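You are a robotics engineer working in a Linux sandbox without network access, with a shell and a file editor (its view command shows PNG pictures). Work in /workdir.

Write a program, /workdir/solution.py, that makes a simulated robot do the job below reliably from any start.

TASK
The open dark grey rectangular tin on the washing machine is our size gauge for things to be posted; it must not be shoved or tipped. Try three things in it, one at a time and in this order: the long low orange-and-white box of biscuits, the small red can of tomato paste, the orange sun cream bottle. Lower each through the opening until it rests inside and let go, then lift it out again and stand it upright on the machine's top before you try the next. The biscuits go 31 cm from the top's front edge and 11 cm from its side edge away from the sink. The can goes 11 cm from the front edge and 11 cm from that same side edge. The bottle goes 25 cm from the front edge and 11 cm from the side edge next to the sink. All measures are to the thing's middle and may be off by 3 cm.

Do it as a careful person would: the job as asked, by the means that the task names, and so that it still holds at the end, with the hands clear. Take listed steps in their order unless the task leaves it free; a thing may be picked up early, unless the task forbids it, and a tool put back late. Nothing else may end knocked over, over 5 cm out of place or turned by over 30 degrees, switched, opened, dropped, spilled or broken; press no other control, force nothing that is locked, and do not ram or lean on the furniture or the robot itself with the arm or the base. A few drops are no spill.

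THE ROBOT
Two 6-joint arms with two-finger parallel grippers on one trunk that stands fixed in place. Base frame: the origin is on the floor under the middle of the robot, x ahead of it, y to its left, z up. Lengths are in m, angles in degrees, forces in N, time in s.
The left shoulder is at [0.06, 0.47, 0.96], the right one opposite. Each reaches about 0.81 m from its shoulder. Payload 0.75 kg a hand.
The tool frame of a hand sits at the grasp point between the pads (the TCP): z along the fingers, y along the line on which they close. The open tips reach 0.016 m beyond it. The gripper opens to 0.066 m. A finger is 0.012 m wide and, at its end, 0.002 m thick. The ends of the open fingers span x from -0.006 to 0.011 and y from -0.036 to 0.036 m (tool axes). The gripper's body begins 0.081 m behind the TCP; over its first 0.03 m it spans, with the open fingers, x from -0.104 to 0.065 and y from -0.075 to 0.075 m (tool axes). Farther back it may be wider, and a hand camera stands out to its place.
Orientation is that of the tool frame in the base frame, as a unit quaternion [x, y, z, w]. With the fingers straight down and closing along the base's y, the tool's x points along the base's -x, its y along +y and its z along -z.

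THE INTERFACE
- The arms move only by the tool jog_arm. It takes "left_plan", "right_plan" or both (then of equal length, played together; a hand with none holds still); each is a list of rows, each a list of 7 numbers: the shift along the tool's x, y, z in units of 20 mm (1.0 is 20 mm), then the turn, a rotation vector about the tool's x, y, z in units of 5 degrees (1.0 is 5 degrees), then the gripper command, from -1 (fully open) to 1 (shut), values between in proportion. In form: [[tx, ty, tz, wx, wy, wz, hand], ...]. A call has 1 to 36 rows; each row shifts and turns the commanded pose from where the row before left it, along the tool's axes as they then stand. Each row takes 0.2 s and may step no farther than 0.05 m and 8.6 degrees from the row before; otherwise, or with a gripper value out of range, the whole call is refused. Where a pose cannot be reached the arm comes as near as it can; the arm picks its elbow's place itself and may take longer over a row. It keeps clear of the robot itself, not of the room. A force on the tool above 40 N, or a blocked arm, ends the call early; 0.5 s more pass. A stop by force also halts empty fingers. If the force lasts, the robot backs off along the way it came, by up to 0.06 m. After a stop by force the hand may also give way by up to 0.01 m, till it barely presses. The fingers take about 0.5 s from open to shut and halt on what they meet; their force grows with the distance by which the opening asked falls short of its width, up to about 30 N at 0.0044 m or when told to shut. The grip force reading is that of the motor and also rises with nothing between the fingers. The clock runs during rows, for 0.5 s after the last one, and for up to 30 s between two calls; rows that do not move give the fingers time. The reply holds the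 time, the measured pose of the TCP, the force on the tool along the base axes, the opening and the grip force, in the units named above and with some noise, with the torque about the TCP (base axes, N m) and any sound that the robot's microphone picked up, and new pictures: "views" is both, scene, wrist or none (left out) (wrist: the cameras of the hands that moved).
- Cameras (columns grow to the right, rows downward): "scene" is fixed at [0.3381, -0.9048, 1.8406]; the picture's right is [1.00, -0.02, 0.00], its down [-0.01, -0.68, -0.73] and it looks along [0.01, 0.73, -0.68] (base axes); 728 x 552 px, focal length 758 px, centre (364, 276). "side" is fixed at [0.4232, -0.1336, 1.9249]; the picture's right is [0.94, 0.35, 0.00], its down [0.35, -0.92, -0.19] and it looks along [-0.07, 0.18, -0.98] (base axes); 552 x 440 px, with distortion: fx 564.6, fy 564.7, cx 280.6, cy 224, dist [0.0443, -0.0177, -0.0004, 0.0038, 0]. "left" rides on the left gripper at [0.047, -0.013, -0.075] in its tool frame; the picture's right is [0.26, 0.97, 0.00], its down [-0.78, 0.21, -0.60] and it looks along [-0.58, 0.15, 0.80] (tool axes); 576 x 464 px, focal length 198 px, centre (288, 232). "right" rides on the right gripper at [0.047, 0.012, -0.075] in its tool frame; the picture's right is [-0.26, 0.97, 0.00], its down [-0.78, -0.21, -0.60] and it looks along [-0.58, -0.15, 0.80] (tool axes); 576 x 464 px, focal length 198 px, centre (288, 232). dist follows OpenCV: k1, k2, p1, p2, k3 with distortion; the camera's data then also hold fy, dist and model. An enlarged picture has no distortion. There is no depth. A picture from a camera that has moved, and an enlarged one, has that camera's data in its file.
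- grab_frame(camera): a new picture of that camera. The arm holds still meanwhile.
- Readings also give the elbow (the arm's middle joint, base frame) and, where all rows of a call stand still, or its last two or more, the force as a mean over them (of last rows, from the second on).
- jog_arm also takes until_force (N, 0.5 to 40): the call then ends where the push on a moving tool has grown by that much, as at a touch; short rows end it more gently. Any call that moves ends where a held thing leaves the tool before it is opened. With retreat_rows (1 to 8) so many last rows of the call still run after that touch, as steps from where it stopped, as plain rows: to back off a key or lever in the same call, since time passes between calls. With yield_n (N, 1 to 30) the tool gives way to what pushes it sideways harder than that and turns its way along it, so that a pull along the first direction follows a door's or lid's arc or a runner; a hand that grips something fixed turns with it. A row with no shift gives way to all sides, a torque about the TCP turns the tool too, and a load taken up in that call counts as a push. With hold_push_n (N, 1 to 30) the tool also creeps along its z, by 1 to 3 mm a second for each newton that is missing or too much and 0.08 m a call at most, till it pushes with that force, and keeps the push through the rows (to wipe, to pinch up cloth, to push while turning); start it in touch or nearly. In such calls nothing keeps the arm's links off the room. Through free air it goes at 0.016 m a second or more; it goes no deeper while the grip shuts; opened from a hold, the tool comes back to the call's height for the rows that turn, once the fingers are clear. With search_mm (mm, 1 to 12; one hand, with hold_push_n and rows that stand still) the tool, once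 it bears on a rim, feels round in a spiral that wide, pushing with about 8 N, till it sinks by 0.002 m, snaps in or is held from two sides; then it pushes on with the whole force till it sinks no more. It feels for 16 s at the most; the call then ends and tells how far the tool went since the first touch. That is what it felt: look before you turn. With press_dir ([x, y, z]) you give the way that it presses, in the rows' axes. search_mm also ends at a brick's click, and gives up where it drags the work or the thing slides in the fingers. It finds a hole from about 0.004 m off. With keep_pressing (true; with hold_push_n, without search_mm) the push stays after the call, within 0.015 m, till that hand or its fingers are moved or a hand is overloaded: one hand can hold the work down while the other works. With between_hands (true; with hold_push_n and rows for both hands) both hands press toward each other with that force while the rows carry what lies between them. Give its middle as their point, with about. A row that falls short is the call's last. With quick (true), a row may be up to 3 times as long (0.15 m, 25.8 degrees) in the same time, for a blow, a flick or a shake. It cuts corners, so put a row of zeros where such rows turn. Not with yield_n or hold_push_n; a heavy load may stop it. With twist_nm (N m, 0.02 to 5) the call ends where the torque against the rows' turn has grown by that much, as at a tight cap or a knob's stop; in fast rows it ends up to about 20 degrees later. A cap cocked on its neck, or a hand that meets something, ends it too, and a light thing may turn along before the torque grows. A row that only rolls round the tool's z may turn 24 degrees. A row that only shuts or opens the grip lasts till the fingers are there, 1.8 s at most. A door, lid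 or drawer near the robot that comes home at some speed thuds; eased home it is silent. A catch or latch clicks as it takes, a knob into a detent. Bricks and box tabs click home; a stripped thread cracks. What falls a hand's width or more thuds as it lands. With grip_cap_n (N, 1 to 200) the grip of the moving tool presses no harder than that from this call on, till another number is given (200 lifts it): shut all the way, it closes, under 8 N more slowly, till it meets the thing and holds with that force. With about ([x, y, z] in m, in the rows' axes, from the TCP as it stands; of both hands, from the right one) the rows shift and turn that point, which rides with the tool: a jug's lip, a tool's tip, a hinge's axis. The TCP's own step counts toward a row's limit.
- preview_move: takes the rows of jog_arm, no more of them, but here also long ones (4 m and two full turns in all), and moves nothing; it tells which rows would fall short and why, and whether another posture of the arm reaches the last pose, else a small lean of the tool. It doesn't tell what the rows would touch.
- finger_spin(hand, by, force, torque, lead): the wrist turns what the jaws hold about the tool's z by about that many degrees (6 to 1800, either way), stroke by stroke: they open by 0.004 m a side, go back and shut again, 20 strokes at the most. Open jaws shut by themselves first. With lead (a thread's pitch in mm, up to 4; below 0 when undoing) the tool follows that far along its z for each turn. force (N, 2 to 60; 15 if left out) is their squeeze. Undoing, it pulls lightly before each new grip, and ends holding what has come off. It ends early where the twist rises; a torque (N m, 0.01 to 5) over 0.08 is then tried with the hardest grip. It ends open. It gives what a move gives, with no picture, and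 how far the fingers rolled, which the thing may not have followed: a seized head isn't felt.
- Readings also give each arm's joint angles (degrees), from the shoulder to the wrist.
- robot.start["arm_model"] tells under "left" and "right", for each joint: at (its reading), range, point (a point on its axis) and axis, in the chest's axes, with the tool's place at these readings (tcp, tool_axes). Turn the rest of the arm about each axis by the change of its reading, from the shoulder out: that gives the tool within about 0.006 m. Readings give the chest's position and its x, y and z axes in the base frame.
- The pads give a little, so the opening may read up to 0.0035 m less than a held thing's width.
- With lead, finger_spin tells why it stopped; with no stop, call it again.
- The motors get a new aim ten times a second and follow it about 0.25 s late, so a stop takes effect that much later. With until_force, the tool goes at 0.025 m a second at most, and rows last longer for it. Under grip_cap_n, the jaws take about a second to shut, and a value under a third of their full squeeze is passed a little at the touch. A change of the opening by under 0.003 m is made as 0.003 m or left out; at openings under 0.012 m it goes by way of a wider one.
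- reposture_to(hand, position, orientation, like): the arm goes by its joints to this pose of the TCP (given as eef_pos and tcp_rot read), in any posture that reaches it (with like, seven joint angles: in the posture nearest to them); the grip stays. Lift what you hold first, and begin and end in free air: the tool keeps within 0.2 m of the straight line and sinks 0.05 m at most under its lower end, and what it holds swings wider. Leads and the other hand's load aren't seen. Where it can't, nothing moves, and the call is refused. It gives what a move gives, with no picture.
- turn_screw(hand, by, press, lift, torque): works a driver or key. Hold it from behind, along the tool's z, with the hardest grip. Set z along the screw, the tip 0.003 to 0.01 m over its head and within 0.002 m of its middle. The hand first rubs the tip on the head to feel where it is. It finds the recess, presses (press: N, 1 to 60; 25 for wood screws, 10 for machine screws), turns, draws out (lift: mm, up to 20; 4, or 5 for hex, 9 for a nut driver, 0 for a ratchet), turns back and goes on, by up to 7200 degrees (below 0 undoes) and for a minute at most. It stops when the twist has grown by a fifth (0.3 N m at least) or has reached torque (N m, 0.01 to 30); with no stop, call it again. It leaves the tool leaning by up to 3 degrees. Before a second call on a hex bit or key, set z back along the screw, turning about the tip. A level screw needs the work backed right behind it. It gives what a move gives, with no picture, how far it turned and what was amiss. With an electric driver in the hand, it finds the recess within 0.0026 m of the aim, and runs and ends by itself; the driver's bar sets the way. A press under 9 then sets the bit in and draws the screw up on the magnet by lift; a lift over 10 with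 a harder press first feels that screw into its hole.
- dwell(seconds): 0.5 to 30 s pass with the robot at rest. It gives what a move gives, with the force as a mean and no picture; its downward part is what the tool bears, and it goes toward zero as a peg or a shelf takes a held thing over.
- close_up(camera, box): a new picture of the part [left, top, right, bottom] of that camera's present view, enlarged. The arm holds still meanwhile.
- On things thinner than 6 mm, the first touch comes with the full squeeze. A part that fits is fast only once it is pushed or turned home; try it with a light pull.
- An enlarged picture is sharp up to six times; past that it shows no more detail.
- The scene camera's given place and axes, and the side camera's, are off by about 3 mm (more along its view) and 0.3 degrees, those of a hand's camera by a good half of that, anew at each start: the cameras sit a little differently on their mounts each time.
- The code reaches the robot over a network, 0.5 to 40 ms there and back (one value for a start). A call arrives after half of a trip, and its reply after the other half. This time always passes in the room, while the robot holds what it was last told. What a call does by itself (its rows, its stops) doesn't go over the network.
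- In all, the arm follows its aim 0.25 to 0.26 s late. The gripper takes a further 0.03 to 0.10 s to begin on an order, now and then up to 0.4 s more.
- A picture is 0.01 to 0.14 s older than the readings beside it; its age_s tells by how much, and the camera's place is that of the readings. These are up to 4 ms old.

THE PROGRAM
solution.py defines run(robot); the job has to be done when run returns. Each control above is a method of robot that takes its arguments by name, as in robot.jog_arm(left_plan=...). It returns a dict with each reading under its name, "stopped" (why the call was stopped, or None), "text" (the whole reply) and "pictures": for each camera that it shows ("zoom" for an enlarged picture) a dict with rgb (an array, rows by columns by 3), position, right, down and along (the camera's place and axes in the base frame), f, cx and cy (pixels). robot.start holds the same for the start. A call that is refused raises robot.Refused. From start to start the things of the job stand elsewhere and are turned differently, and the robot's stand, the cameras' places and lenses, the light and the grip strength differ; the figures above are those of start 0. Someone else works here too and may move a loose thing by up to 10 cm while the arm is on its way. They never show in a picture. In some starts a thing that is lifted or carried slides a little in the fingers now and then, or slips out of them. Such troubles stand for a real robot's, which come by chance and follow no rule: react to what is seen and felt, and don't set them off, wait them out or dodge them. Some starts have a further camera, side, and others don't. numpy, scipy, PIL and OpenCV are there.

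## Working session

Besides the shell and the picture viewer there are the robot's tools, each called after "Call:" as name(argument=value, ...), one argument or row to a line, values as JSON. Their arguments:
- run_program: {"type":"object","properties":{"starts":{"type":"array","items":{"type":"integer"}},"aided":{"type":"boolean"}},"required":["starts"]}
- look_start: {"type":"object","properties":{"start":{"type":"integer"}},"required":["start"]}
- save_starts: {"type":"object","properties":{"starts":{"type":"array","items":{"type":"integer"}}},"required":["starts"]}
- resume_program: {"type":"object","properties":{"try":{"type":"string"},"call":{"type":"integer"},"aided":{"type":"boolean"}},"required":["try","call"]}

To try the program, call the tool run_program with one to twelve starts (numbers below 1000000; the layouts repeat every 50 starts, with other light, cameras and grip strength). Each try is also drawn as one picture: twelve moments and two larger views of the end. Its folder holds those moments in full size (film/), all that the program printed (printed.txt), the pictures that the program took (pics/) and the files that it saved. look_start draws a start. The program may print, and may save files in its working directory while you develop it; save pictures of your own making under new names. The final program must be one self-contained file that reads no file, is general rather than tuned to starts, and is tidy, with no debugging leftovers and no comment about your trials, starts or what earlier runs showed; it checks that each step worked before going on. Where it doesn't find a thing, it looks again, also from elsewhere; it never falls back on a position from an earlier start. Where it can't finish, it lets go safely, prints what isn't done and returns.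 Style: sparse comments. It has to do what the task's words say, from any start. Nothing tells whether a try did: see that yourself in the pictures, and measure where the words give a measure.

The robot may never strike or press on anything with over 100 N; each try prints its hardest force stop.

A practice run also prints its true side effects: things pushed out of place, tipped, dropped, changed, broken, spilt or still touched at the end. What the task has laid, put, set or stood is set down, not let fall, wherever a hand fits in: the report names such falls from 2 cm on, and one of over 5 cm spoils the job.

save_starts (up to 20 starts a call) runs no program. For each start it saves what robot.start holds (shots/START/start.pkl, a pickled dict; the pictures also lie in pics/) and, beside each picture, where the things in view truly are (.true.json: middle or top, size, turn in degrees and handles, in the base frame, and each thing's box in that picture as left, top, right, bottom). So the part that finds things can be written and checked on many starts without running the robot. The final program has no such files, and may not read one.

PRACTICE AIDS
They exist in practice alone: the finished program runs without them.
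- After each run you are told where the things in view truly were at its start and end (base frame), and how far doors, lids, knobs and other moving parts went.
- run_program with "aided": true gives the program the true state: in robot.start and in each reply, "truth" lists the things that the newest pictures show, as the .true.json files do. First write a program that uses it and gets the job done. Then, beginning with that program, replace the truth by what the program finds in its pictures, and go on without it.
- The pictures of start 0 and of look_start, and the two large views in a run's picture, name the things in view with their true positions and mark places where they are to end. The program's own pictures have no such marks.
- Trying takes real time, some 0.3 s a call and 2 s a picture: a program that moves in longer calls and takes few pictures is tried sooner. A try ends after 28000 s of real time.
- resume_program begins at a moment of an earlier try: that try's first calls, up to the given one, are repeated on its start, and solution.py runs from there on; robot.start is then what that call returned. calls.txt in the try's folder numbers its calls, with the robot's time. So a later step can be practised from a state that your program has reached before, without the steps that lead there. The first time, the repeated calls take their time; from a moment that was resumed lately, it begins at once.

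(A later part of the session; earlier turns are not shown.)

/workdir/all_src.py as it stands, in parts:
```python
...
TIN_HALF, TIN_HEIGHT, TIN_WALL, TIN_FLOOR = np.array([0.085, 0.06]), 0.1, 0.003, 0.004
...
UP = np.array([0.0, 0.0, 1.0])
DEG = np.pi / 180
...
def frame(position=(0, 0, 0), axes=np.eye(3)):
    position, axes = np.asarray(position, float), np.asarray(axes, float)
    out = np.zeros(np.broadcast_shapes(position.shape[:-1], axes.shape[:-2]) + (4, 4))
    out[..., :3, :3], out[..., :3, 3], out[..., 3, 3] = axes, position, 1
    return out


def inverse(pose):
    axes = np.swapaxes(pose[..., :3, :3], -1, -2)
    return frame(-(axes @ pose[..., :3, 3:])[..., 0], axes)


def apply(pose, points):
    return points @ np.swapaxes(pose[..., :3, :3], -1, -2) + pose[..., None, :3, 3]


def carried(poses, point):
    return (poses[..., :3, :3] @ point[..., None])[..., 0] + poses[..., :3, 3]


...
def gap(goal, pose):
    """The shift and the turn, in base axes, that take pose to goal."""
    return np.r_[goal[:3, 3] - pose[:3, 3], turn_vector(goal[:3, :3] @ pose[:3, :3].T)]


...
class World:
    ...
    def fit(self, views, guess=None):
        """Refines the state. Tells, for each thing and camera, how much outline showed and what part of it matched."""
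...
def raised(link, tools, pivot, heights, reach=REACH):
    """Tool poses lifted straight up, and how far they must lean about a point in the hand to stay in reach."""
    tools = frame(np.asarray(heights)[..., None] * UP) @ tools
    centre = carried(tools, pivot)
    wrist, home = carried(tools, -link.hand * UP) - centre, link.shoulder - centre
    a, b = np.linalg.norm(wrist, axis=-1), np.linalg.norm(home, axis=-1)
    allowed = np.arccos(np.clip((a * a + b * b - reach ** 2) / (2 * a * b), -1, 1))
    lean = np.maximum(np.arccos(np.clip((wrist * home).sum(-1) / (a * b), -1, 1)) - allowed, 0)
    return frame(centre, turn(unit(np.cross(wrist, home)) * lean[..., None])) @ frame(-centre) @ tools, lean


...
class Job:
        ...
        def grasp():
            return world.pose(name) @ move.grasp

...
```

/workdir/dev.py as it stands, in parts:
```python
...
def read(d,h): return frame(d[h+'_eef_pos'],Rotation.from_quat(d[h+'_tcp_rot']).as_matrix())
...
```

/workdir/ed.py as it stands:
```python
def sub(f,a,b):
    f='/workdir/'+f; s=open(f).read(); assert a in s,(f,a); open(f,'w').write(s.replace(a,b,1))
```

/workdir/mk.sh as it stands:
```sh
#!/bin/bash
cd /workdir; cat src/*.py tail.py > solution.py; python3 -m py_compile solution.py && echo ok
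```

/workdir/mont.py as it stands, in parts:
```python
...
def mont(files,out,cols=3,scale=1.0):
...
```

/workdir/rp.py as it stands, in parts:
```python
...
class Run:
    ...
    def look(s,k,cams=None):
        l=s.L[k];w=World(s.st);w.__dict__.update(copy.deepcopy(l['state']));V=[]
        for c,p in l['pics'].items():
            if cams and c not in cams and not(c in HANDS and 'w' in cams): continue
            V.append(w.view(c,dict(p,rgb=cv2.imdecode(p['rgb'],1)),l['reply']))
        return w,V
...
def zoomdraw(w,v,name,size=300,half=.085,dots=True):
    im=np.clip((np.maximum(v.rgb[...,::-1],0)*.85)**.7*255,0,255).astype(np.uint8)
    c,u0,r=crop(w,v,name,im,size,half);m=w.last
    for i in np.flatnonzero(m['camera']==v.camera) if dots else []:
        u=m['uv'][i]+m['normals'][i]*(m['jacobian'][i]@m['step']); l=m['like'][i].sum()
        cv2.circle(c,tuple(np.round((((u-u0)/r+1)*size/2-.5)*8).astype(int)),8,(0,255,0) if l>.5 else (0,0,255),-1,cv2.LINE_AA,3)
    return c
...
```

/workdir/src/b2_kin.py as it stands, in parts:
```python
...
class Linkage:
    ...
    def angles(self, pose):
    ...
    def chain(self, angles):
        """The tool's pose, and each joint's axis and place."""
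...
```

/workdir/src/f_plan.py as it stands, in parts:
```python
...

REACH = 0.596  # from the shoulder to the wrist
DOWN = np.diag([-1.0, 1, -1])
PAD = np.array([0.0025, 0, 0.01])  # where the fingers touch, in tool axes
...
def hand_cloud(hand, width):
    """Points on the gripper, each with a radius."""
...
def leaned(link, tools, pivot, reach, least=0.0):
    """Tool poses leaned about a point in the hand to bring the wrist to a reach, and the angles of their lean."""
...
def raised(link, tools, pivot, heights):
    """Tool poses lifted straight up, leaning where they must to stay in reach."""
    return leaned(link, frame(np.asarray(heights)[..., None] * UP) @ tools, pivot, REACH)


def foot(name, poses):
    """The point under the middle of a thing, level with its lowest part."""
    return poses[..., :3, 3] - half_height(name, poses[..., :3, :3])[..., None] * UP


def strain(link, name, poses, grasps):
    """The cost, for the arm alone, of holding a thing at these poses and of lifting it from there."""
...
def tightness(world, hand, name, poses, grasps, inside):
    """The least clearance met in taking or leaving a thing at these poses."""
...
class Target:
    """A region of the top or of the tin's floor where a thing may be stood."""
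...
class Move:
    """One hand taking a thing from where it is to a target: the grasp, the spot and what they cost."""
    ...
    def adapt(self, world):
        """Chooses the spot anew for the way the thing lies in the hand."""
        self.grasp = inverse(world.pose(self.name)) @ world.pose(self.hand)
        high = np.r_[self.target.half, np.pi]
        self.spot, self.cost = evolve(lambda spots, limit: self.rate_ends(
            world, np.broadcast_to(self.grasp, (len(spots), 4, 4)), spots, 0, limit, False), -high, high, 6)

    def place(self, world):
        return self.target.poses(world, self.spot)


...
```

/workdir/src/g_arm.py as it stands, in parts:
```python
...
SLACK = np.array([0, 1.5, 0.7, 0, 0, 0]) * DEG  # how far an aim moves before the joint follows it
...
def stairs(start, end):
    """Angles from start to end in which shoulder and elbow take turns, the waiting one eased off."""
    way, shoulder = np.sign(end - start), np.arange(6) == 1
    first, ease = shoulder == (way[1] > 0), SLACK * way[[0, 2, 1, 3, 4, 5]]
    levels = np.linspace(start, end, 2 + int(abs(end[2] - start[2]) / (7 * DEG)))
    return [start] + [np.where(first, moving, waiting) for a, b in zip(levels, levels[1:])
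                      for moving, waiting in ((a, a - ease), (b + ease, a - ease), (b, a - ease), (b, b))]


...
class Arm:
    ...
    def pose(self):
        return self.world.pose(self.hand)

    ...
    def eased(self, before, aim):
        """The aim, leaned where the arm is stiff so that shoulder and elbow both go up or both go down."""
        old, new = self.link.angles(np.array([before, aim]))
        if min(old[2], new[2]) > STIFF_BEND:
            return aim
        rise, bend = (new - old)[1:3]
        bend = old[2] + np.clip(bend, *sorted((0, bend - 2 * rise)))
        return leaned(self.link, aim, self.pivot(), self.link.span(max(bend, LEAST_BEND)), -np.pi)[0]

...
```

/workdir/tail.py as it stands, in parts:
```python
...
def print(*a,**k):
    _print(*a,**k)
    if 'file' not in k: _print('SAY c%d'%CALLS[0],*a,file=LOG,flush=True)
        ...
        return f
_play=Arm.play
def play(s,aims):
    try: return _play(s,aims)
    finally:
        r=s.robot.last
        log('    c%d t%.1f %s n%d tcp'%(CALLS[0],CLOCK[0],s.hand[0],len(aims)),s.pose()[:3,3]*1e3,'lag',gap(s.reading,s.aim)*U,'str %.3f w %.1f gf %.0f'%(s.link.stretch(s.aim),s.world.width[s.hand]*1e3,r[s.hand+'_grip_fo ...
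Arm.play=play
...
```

```bash
cd /workdir; python3 - <<'E'
from ed import sub
sub('src/g_arm.py','''    first, ease = shoulder == (way[1] > 0), SLACK * way[[0, 2, 1, 3, 4, 5]]
''','''    first = shoulder == (way[1] > 0)
    ease, more = np.array([(0, 1.6, 1.1, 0, 0, 0), (0, 0, 1.5, 0, 0, 0)]) * DEG * way[[0, 2, 1, 3, 4, 5]]
''')
sub('src/g_arm.py','''    return [start] + [np.where(first, moving, waiting) for a, b in zip(levels, levels[1:])
                      for moving, waiting in ((a, a - ease), (b + ease, a - ease), (b, a - ease), (b, b))]''',
'''    return [start] + [np.where(first, *pair) for a, b in zip(levels, levels[1:]) for pair in (
        (a, a - ease), (b + ease + more, a - ease - more), (b + more, a - ease - more), (b, b))]''')
sub('src/g_arm.py','''        bend = old[2] + np.clip(bend, *sorted((0, bend - 2 * rise)))''','''        bend = old[2] + np.clip(bend, *sorted(np.array([0.17, 1]) * (bend - 2 * rise)))''')
sub('src/f_plan.py','REACH = 0.596  # from the shoulder to the wrist','REACH = 0.594  # from the shoulder to the wrist, with the hand just above the top')
sub('src/f_plan.py','''    return leaned(link, frame(np.asarray(heights)[..., None] * UP) @ tools, pivot, REACH)''','''    tools = frame(np.asarray(heights)[..., None] * UP) @ tools
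    return leaned(link, tools, pivot, REACH + 0.03 * np.minimum(tools[..., 2, 3] - 0.89, 0.18))''')
t=open('tail.py').read()
t=t.replace("""'q',r[s.hand+'_joint angles'][1],r[s.hand+'_joint angles'][3],r[s.hand+'_joint angles'][5])""","""'q',r[s.hand+'_joint angles'][1],r[s.hand+'_joint angles'][3],'tau %.1f %.1f'%taus(s,r))""")
t=t.replace("_play=Arm.play","""def taus(s,r):
    j=s.link.chain(s.link.angles(s.reading))[1];J=np.cross(j[:3,0],j[4,1]-j[:3,1]).T
    return tuple(-np.linalg.solve(J,(J@J.T+.0025*np.eye(3))@np.array(r[s.hand+'_wrist_force']))[1:])
_play=Arm.play""")
open('tail.py','w').write(t)
E
./mk.sh; sed -n '/^LOOK 8 /,/^LOOK 14 /p' runs/010_start15/log.txt | cut -c1-200
```

```text
ok
LOOK 8 c68 t96.6 cpu 0.1 left [-0.1  0.3 -0.3  0.  -0.   0.1] 11/0.98  | top 19/0.99 | tin 17/0.96 e(-2 -1 -0 0.2d) | bis* 16/0.95 e(-2 -1 1 0.6d tilt 8/7) | can 2/0.92 e(-2 2 0) | bot 5/0.61 e(-2 0 -
     true tin [0.526, 0.05, 0.87] 26.0
  creep from 111.4 to 60.0
    c69 t97.6 l n1 tcp [497.   49.8 991.4] lag [-1.2 -1.   2.9 -0.5  0.2 -0.2] str 0.594 w 48.1 gf 16 F 5 q 47.2 33.9 85.9
    c70 t98.3 l n1 tcp [497.3  49.9 974.6] lag [-1.  -1.8  1.1 -0.3  0.2 -0.3] str 0.593 w 48.1 gf 16 F 7 q 48.7 34.1 85.9
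    c71 t99.1 l n1 tcp [496.9  50.8 966.4] lag [-1.7 -1.3  0.4  0.1  0.3 -0.2] str 0.593 w 48.1 gf 16 F 21 q 49.5 34.0 86.2
    c72 t99.8 l n1 tcp [498.1  50.6 959.5] lag [-1.3 -0.9 -2.9  0.4  0.6 -0.2] str 0.593 w 48.1 gf 16 F 28 q 50.4 33.6 86.3
    c73 t100.5 l n1 tcp [498.6  49.8 958.1] lag [-0.9 -1.  -2.3  0.3  0.3 -0.2] str 0.593 w 48.1 gf 16 F 12 q 50.4 33.8 85.8
  crept to 60.0 (60.0) in 5, off [ 0.3 -0.1 -0.1 -0.  -0.4 -0.1]
LOOK 9 c77 t101.6 cpu 0.1 left [-0.3  0.6 -0.2 -0.   0.  -0. ] 9/0.97  | top 18/0.99 | tin 16/0.97 e(-2 -1 -0 0.3d) | bis* 16/0.85 e(-2 -1 1 0.4d tilt 6/4) | can 3/0.85 e(-2 2 0) | bot 5/0.60 e(-2 0 -
     true tin [0.526, 0.05, 0.87] 26.0
  creep from 59.7 to 22.0
    c78 t102.6 l n1 tcp [498.4  49.6 944.8] lag [-1.1 -0.7  1.5  0.1  0.3 -0.2] str 0.593 w 48.1 gf 16 F 3 q 51.6 33.9 85.5
    c79 t103.3 l n1 tcp [498.7  48.9 934.6] lag [-1.3 -0.9  2.5 -0.2  0.4 -0.2] str 0.593 w 48.1 gf 16 F 3 q 52.6 33.9 85.1
    c80 t104.1 l n1 tcp [499.2  48.6 924. ] lag [-1.3 -1.1 -1.6 -0.1  0.6 -0.2] str 0.593 w 48.1 gf 16 F 2 q 53.5 34.2 84.6
    c81 t104.9 l n1 tcp [499.4  48.8 923.9] lag [-1.3 -0.8  0.3 -0.3  0.5  0.1] str 0.593 w 48.1 gf 16 F 4 q 53.5 34.2 84.6
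    c82 t105.6 l n1 tcp [499.   49.5 917.8] lag [-1.8  0.2 -1.8  0.1  0.9  0.3] str 0.593 w 48.1 gf 16 F 28 q 54.2 34.0 84.9
  crept to 19.4 (22.0) in 5, off [-0.8  1.5  0.  -0.1  0.1  0.1]
LOOK 10 c86 t106.6 cpu 0.3 left [ 0.1 -0.5 -0.8  0.  -0.2 -0. ] 10/0.88  | top 17/0.98 | tin 17/0.98 e(-2 -1 -0 0.1d) | bis* 11/0.83 e(-2 -1 -0 0.3d tilt 2/2) | can 4/0.84 e(-2 2 0) | bot 5/0.59 e(-2 
     true tin [0.526, 0.05, 0.87] 26.0
  creep from 18.4 to -3.0
    c87 t107.8 l n1 tcp [500.5  47.2 909.8] lag [-1.3 -0.   0.6  0.1  0.6  0.2] str 0.593 w 48.1 gf 16 F 8 q 54.9 33.9 84.1
    c88 t108.7 l n1 tcp [500.1  46.2 900.4] lag [-1.6 -0.7 -2.5  0.3  0.7  0. ] str 0.593 w 48.1 gf 16 F 33 q 56.0 33.5 84.0
    c89 t109.4 l n1 tcp [501.1  46.3 900.4] lag [-1.1 -0.9 -0.5  0.3  0.4 -0.2] str 0.593 w 48.1 gf 16 F 8 q 56.0 33.5 83.9
    c90 t110.1 l n1 tcp [500.7  46.2 898.8] lag [-1.2 -1.3  2.2  0.   0.3 -0.2] str 0.593 w 48.1 gf 16 F 4 q 56.1 33.5 83.8
    c91 t110.8 l n1 tcp [501.1  46.1 898.6] lag [-0.9 -1.8  3.9 -0.2  0.2 -0.3] str 0.593 w 48.1 gf 16 F 28 q 56.1 33.5 83.7
    c92 t111.6 l n1 tcp [501.4  46.1 898.3] lag [-0.4 -2.3  7.6 -0.4 -0.1 -0.4] str 0.593 w 48.1 gf 16 F 34 q 56.3 33.1 83.9
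    c93 t112.3 l n1 tcp [501.4  46.  898.4] lag [-0.5 -1.5  1.8  0.   0.3 -0.1] str 0.593 w 48.1 gf 16 F 25 q 56.5 32.9 84.1
  crept to -0.2 (-3.0) in 7, off [ 0.4 -0.7 -0.1 -0.2 -0.3 -0.1]
LOOK 11 c97 t113.3 cpu 0.1 left [-0.3  0.1  0.1  0.  -0.   0.1] 8/0.96  | top 17/0.99 | tin 17/0.91 e(-2 -1 -0 0.2d) | bis* 10/0.81 e(-3 -1 -1 0.4d tilt 1/1) | can 6/0.84 e(-2 2 0) | bot 5/0.64 e(-2 1
     true tin [0.526, 0.05, 0.87] 26.0
    c98 t114.9 l n3 tcp [501.3  46.  898.3] lag [-0.3 -1.5  1.6  0.   0.3 -0.1] str 0.593 w 59.2 gf 0 F 5 q 56.5 32.8 84.1
  creep from 0.0 to 51.9
    c99 t115.8 l n1 tcp [502.   46.3 904.6] lag [ -1.8   1.3 -19.6   1.7   1.7   0.1] str 0.595 w 59.2 gf 0 F 13 q 56.5 31.8 85.0
    c100 t116.6 l n1 tcp [501.9  46.4 921.4] lag [ -1.1   1.4 -27.6   2.    2.2   0.2] str 0.595 w 59.2 gf 0 F 9 q 55.0 31.5 85.5
    c101 t117.4 l n1 tcp [503.3  45.9 949.7] lag [  1.2   0.7 -24.3   1.9   2.    0.3] str 0.596 w 59.2 gf 0 F 36 q 53.4 29.4 86.9
  crept to 51.5 (51.9) in 3, off [ 2.4 -0.6  0.   0.   0.   0.3]
LOOK 12 c105 t118.4 cpu 0.1 left [ 0.7  0.  -0.5  0.1 -0.1  0. ] 16/0.98  | top 18/0.99 | tin 21/0.94 e(-2 -1 -0 0.4d) | bis 17/0.81 e(-2 -0 0 0.6d) | can 3/0.84 e(-2 2 0) | bot 5/0.60 e(-2 0 -0) | co
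     true tin [0.524, 0.052, 0.87] 25.0
PLAN c105 t118 biscuits goal left cost 29.8 roll 1 pitch 28 depth 11
   !! call 106 stopped in row 3 (left hand): the force on the tool passed its limit at 40 N (the readings are from after the stop); the commanded pose is now the measured one []
    c106 t122.0 l n3 tcp [504.2  45.7 947.9] lag [0. 0. 0. 0. 0. 0.] str 0.597 w 66.1 gf 0 F 24 q 53.0 30.5 86.1
    c107 t124.4 l n9 tcp [503.4  47.8 993. ] lag [ 0.4 -0.1 -1.7 -0.2  0.4  0.2] str 0.595 w 66.1 gf 0 F 26 q 48.3 32.1 85.6
LOOK 13 c111 t125.4 cpu 0.3 left [-0.2 -0.   0.   0.1  0.  -0.1] 20/0.94  | top 19/0.98 | tin 25/0.92 e(-2 -1 -0 0.1d) | bis 17/0.96 e(-2 -0 1 0.6d) | can 2/0.90 e(-2 2 0) | bot 5/0.60 e(-2 0 -0) | co
     true tin [0.524, 0.052, 0.87] 25.0
  creep from 94.8 to 28.9
    c112 t126.7 l n1 tcp [503.4  47.2 980.6] lag [ 0.4 -0.7 10.7 -0.7 -0.4  0. ] str 0.595 w 66.1 gf 0 F 33 q 50.1 30.9 86.4
    c113 t127.4 l n1 tcp [503.5  47.1 960.3] lag [ 0.3 -1.  14.8 -1.  -1.  -0.3] str 0.595 w 66.1 gf 0 F 9 q 51.0 32.9 85.1
    c114 t128.2 l n1 tcp [502.8  46.9 940.6] lag [-0.6 -1.5 10.2 -0.8 -0.4 -0.2] str 0.595 w 66.1 gf 0 F 34 q 52.7 33.2 84.9
    c115 t129.1 l n1 tcp [503.4  46.3 935.6] lag [-0.8 -2.5 11.4 -1.1 -0.7 -0. ] str 0.595 w 66.1 gf 0 F 26 q 53.2 33.1 84.6
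    c116 t129.8 l n1 tcp [503.6  47.6 931. ] lag [-0.8 -2.1 10.8 -1.  -0.5 -0. ] str 0.595 w 66.1 gf 0 F 30 q 53.7 33.1 84.8
    c117 t130.6 l n1 tcp [503.7  47.8 928.8] lag [-0.9 -1.8 10.7 -0.8 -0.3 -0.1] str 0.595 w 66.1 gf 0 F 31 q 53.9 33.0 84.9
    c118 t131.3 l n1 tcp [504.   47.1 926.1] lag [-0.6 -2.  10.  -0.9 -0.3 -0.1] str 0.595 w 66.1 gf 0 F 35 q 54.4 32.5 85.0
  crept to 28.1 (28.9) in 7, off [ 0.2 -0.2  0.  -0.1  0.  -0.1]
LOOK 14 c122 t132.3 cpu 0.1 left [-0.1  0.1 -0.1 -0.  -0.1  0. ] 14/0.96  | top 17/0.98 | tin 20/0.90 e(-2 -1 -0 0.1d) | bis 13/0.92 e(-3 -0 1 0.6d) | can 3/0.90 e(-2 2 0) | bot 5/0.61 e(-2 0 -0) | co
```

```bash
cd /workdir; export OMP_NUM_THREADS=1 OPENBLAS_NUM_THREADS=1; cat > t8.py <<'E'
from rp import *
R=Run(sys.argv[1]);ims=[]
for k in eval(sys.argv[2]):
    w,V=R.look(k);sup=w.fit(V);h=V[-1].camera
    for width in (w.width[h],float(sys.argv[3])):
        c=hand_cloud(h,width);loc=apply(inverse(w.pose('tin'))@w.pose(h),c[:,:3])
        wall=(TIN_HALF-TIN_WALL-np.abs(loc[:,:2])).min(-1);above=loc[:,2]-.05
        away=np.hypot(np.maximum(wall,0),np.maximum(above,0))+np.minimum(np.maximum(wall,above),0)-c[:,3]
        for sgn in (1,-1):
            i=np.where(c[:,1]*sgn>0,away,1).argmin();print(k,'w %.0f'%(width*1e3),'clear %.1f'%(away[i]*1e3),'tool',c[i]*1e3,'tin',loc[i]*1e3)
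    ims+=[zoomdraw(w,v,'tin',size=480,half=.12,dots=False) for v in V]
mont(ims,'v/a.png',3)
E
python3 t8.py 010_start15 "[11,12]" .059
```

```text
11 w 48 clear 0.7 tool [ 14.    48.55 -32.     0.  ] tin [-47.4828  56.4307  50.3868]
11 w 48 clear 6.4 tool [ 66.  -2. -69.   6.] tin [-111.021     6.9561   62.3641]
11 w 59 clear -3.1 tool [ 17.1667  52.3333 -28.5      0.    ] tin [-48.7822  60.1413  45.7897]
11 w 59 clear 6.4 tool [ 66.  -2. -69.   6.] tin [-111.021     6.9561   62.3641]
12 w 59 clear 26.0 tool [ 9.0625 33.1625 12.625   0.    ] tin [-20.5238  34.9011  63.6725]
12 w 59 clear 31.6 tool [  9.0625 -33.1625  12.625    0.    ] tin [-21.55   -31.256   68.2748]
12 w 59 clear 26.1 tool [ 9.0625 33.0625 12.625   0.    ] tin [-20.5253  34.8014  63.6794]
12 w 59 clear 31.6 tool [  9.0625 -33.0625  12.625    0.    ] tin [-21.5485 -31.1563  68.2679]
```

View /workdir/v/a.png

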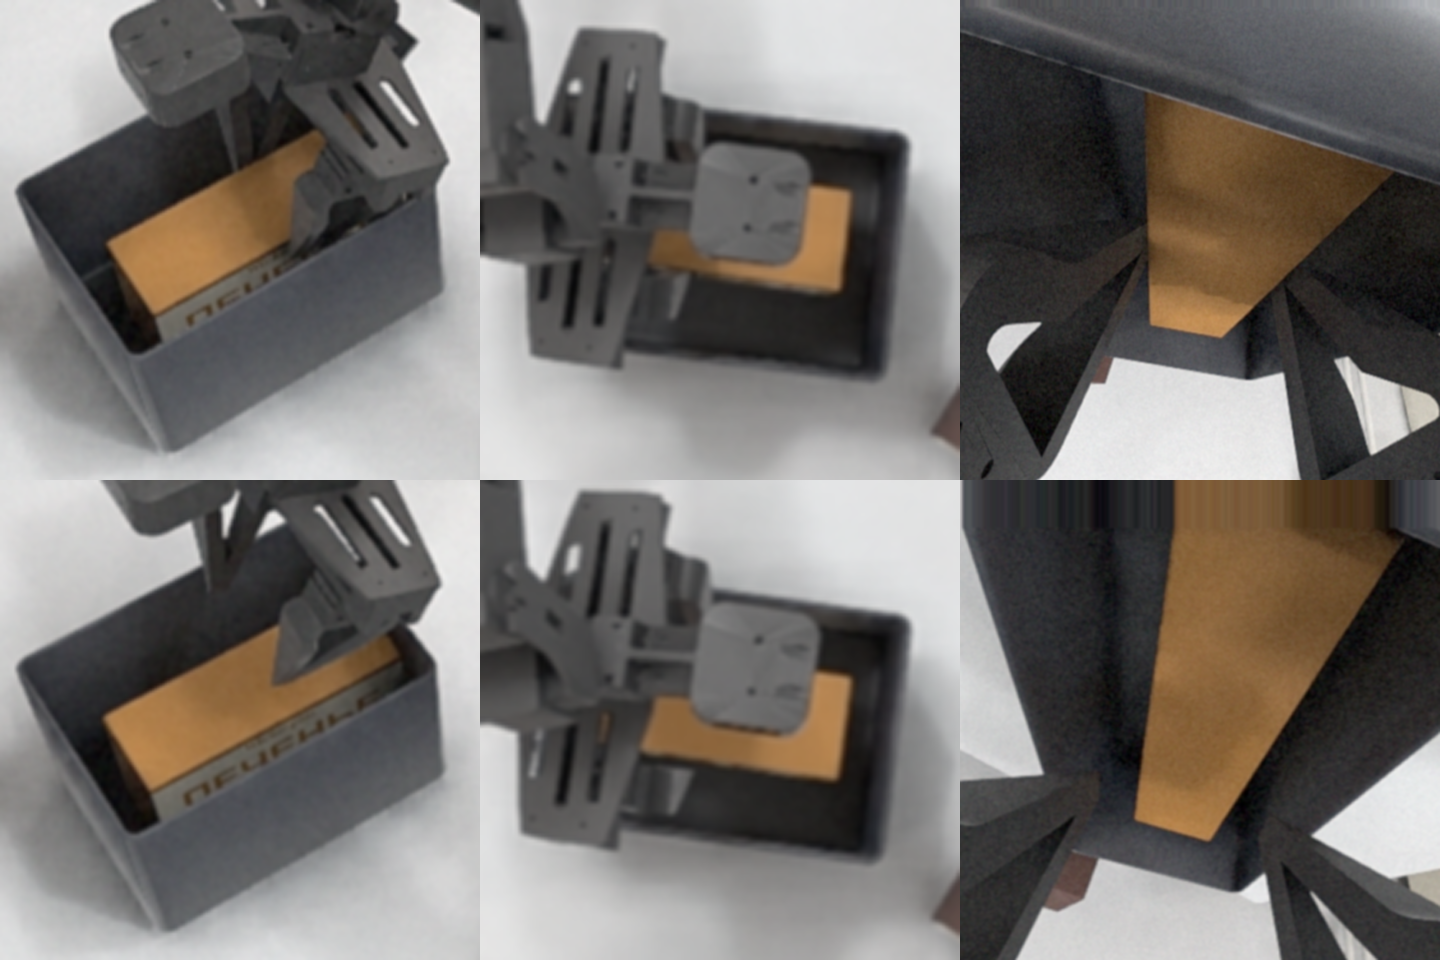

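```bash
cd /workdir; export OMP_NUM_THREADS=1 OPENBLAS_NUM_THREADS=1; cat > t9.py <<'E'
from rp import *
np.set_printoptions(precision=1)
R=Run(sys.argv[1]);n=sys.argv[3];U=np.array([1e3]*3+[1/DEG]*3)
for k in eval(sys.argv[2]):
    w,V=R.look(k);sup=w.fit(V);h=V[-1].camera
    m=Move.__new__(Move);m.hand,m.name,m.target=h,n,Target('tin',n);m.adapt(w);P=m.place(w)
    e=Rotation.from_matrix(m.grasp[:3,:3]@DOWN).as_euler('ZXY',degrees=True)
    le=raised(w.links[h],P@m.grasp,carried(inverse(P@m.grasp),foot(n,P)),np.array([0,.125]))[1]/DEG
    print(k,'grasp',carried(m.grasp,PAD)*1e3,e,'spot',m.spot[:2]*1e3,'cost %.1f'%m.cost,'clear',tightness(w,h,n,P[None],m.grasp[None],True)*1e3,'lean',le,'now',gap(inverse(w.pose('tin'))@w.pose(n),frame())*U)
E
python3 t9.py 010_start15 "[6,7,8,9,10,11]" biscuits; sed -n '/^LOOK 4 /,/^LOOK 8 /p' runs/010_start15/log.txt | cut -c1-180
```

```text
6 grasp [ 9.  -0.3 24.6] [179.9  -2.1 -22.4] spot [-9.1  6.9] cost 65.1 clear [-3.7] lean [0.3 7.5] now [ 67.4 255.2  13.1   1.5   1.9  63.9]
7 grasp [ 9.7  0.1 27. ] [179.9   0.3 -25. ] spot [-14.2  11.6] cost 62.8 clear [-3.5] lean [0.4 7.6] now [-15.7  12.6 163.7  -1.5  21.2 175.4]
8 grasp [ 9.8  0.  27.1] [179.9   1.2 -25.1] spot [-14.1  14.1] cost 104.1 clear [-5.6] lean [0.5 7.7] now [-11.6  10.7 102.6  -4.   12.4 176.7]
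9 grasp [ 9.7 -0.1 27. ] [179.9   1.8 -25.1] spot [-11.4  18.6] cost 140.3 clear [-6.9] lean [0.1 7.4] now [ -9.5   8.8  51.   -2.8   8.3 177.7]
10 grasp [ 9.8  0.1 27.1] [179.9   0.9 -24.8] spot [-12.9  13.3] cost 86.2 clear [-4.8] lean [0.5 7.7] now [ -9.8   9.2   9.9  -1.9   3.3 179.1]
11 grasp [ 9.3  0.1 27.4] [-179.9   -0.1  -24.8] spot [-13.5  10.9] cost 54.7 clear [-2.9] lean [0.4 7.6] now [-10.    6.3  -8.8  -1.2   1.6 179.1]
LOOK 4 c33 t65.8 cpu 0.2 left [ 0.2  0.3  0.2 -0.  -0.  -0.1] 21/0.91  | top 19/0.99 | tin 32/0.95 e(-2 -0 -0 0.1d) | bis 11/0.98 e(-2 -0 0 -0.1d) | can 10/0.93 e(-3 2 0) | bot 14/
     true tin [0.526, 0.05, 0.87] 26.0
  creep from 29.6 to 12.8
    c34 t66.8 l n1 tcp [473.6 320.4 915.9] lag [ 1.2 -0.5  5.8 -0.4 -0.5 -0. ] str 0.453 w 66.1 gf 0 F 7 q 20.0 93.9 68.2
    c35 t67.6 l n1 tcp [473.3 320.7 911.3] lag [ 1.3  0.4  6.1 -0.2 -0.4  0.3] str 0.452 w 66.1 gf 0 F 7 q 20.2 94.6 67.3
    c36 t68.3 l n1 tcp [473.6 319.4 907.8] lag [ 1.7 -0.1  5.4 -0.2 -0.5  0.4] str 0.451 w 66.1 gf 0 F 6 q 20.6 94.7 66.8
    c37 t69.0 l n1 tcp [472.5 318.6 905.7] lag [ 1.1 -1.1  5.3 -0.4 -0.6 -0.1] str 0.451 w 66.1 gf 0 F 8 q 20.8 95.0 66.6
  crept to 13.3 (12.8) in 4, off [-0.6 -1.1 -0.  -0.1 -0.1 -0.4]
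LOOK 5 c41 t70.1 cpu 0.2 left [ 0.2  0.2  0.4 -0.1 -0.   0.1] 20/0.87  | top 18/0.99 | tin 32/0.94 e(-2 -0 -0 0.1d) | bis 10/0.97 e(-1 -0 0 -0.2d) | can 10/0.93 e(-3 2 0) | bot 15/
     true tin [0.526, 0.05, 0.87] 26.0
  creep from 13.3 to 0.0
    c42 t71.1 l n1 tcp [473.1 319.2 900.1] lag [ 0.8 -1.3  5.4 -0.4 -0.4 -0.1] str 0.449 w 66.1 gf 0 F 5 q 21.4 95.2 66.0
    c43 t71.8 l n1 tcp [474.2 319.3 897. ] lag [ 1.7 -1.5  5.8 -0.4 -0.4  0. ] str 0.448 w 66.1 gf 0 F 6 q 21.8 95.2 65.6
    c44 t72.6 l n1 tcp [473.6 319.6 894.3] lag [ 1.8 -1.5  5.2 -0.5 -0.3 -0. ] str 0.447 w 66.1 gf 0 F 7 q 21.9 95.5 65.2
    c45 t73.3 l n1 tcp [472.5 319.8 892.6] lag [ 0.9 -1.4  5.5 -0.5 -0.2 -0.1] str 0.446 w 66.1 gf 0 F 8 q 22.0 95.9 64.9
  crept to 0.2 (0.0) in 4, off [-0.8  0.1 -0.  -0.1  0.2 -0.1]
    c46 t76.0 l n7 tcp [472.5 319.8 891.5] lag [ 1.  -1.3  4.4 -0.7 -0.5 -0.1] str 0.446 w 48.7 gf 15 F 5 q 22.0 96.2 64.6
  creep from 0.0 to 25.0
    c47 t77.0 l n1 tcp [470.9 320.6 893.5] lag [ -6.    0.1 -18.7  -0.1   2.6  -0.2] str 0.452 w 48.7 gf 15 F 12 q 22.0 95.7 65.8
    c48 t77.9 l n1 tcp [473.8 319.7 916.3] lag [ -4.6  -0.  -20.8  -0.1   3.   -0.1] str 0.460 w 48.7 gf 14 F 13 q 20.6 93.2 69.2
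  crept to 24.8 (25.0) in 2, off [ 1.3 -0.1  0.   0.1  0.8  0.1]
LOOK 6 c52 t78.9 cpu 0.2 left [-0.1  0.1 -0.   0.1 -0.   0. ] 15/0.90  | top 19/0.99 | tin 30/0.94 e(-2 -0 -0 0.1d) | bis* 10/0.88 e(-2 -0 -1 0.0d tilt 2/1) | can 10/0.92 e(-3 2 0)
     true tin [0.526, 0.05, 0.87] 26.0
    c54 t89.9 l n46 tcp [ 490.7   59.2 1067.4] lag [-1.7  1.1 -2.   0.2  0.9  0.3] str 0.595 w 48.1 gf 16 F 39 q 39.9 32.7 87.1
LOOK 7 c58 t90.9 cpu 0.1 left [-1.3 -1.9  1.7 -0.6  0.1  0.3] 8/0.98  | top 19/0.99 | tin 16/1.00 e(-2 -0 -0 0.1d) | bis* 16/0.94 e(-2 -1 1 -0.1d tilt 14/14) | can 2/0.89 e(-2 2 0)
     true tin [0.526, 0.05, 0.87] 26.0
  creep from 173.2 to 112.0
    c59 t92.0 l n1 tcp [ 492.9   58.3 1063.6] lag [-0.7  0.7 -3.1 -0.1  0.9  0.1] str 0.594 w 48.1 gf 16 F 6 q 39.9 34.1 85.9
    c60 t92.7 l n1 tcp [ 493.3   56.  1044.6] lag [-1.4  0.3  2.5 -0.4  0.6 -0.3] str 0.594 w 48.1 gf 16 F 6 q 41.9 33.9 86.5
    c61 t93.4 l n1 tcp [ 495.6   55.2 1027.7] lag [-0.3  0.6  1.6 -0.3  0.5 -0.2] str 0.594 w 48.1 gf 16 F 12 q 43.6 34.0 86.4
    c62 t94.2 l n1 tcp [ 495.7   54.9 1018.2] lag [ 0.3  1.4  0.4 -0.2  0.6  0.1] str 0.594 w 48.1 gf 16 F 19 q 44.5 34.1 86.5
    c63 t94.9 l n1 tcp [ 494.    53.6 1011.1] lag [-1.1  1.4 -2.7  0.1  1.   0.1] str 0.594 w 48.1 gf 16 F 37 q 45.1 34.1 86.8
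    c64 t95.6 l n1 tcp [ 494.5   52.7 1009.1] lag [-1.9  0.9 -2.6  0.3  1.1  0.1] str 0.594 w 48.1 gf 16 F 38 q 45.5 33.9 86.8
  crept to 111.7 (112.0) in 6, off [-1.1 -0.3  0.   0.1  0.1  0. ]
LOOK 8 c68 t96.6 cpu 0.1 left [-0.1  0.3 -0.3  0.  -0.   0.1] 11/0.98  | top 19/0.99 | tin 17/0.96 e(-2 -1 -0 0.2d) | bis* 16/0.95 e(-2 -1 1 0.6d tilt 8/7) | can 2/0.92 e(-2 2 0) |
```

```bash
cd /workdir; export OMP_NUM_THREADS=1 OPENBLAS_NUM_THREADS=1; cat > t10.py <<'E'
from rp import *
np.set_printoptions(precision=1)
R=Run(sys.argv[1]);n=sys.argv[3];U=np.array([1e3]*3+[1/DEG]*3)
for k in eval(sys.argv[2]):
    w,V=R.look(k);sup=w.fit(V);h=V[-1].camera
    m=Move.__new__(Move);m.hand,m.name,m.target=h,n,Target('tin',n);m.adapt(w)
    for x in (-.006,-.01):
      for y in np.arange(-4,16,2)*1e-3:
        m.spot=np.array([x,y,m.spot[2]]);P=m.place(w)
        le=raised(w.links[h],P@m.grasp,carried(inverse(P@m.grasp),foot(n,P)),np.array([0,.125]))[1]/DEG
        print(m.spot[:2]*1e3,'clear',tightness(w,h,n,P[None],m.grasp[None],True)*1e3,'lean',le,'strain',strain(w.links[h],n,P[None],m.grasp[None]))
E
python3 t10.py 010_start15 "[6]" biscuits
```

```text
[-6. -4.] clear [2.2] lean [2.6 9.7] strain [8.4]
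[-6. -2.] clear [2.6] lean [2.2 9.4] strain [6.4]
[-6.  0.] clear [0.6] lean [1.8 9. ] strain [4.7]
[-6.  2.] clear [-0.6] lean [1.4 8.6] strain [3.4]
[-6.  4.] clear [-1.5] lean [1.  8.2] strain [2.4]
[-6.  6.] clear [-2.7] lean [0.6 7.8] strain [1.7]
[-6.  8.] clear [-4.7] lean [0.2 7.4] strain [1.3]
[-6. 10.] clear [-5.9] lean [0.  7.1] strain [1.2]
[-6. 12.] clear [-5.9] lean [0.  6.7] strain [1.2]
[-6. 14.] clear [-7.2] lean [0.  6.3] strain [1.1]
[-10.  -4.] clear [0.4] lean [2.4 9.6] strain [7.4]
[-10.  -2.] clear [0.6] lean [2.  9.2] strain [5.6]
[-10.   0.] clear [0.6] lean [1.6 8.8] strain [4.1]
[-10.   2.] clear [-0.6] lean [1.2 8.4] strain [2.9]
[-10.   4.] clear [-1.5] lean [0.8 8. ] strain [2.]
[-10.   6.] clear [-2.7] lean [0.4 7.6] strain [1.5]
[-10.   8.] clear [-4.7] lean [0.  7.3] strain [1.3]
[-10.  10.] clear [-5.9] lean [0.  6.9] strain [1.2]
[-10.  12.] clear [-5.9] lean [0.  6.5] strain [1.1]
[-10.  14.] clear [-7.2] lean [0.  6.1] strain [1.1]
```

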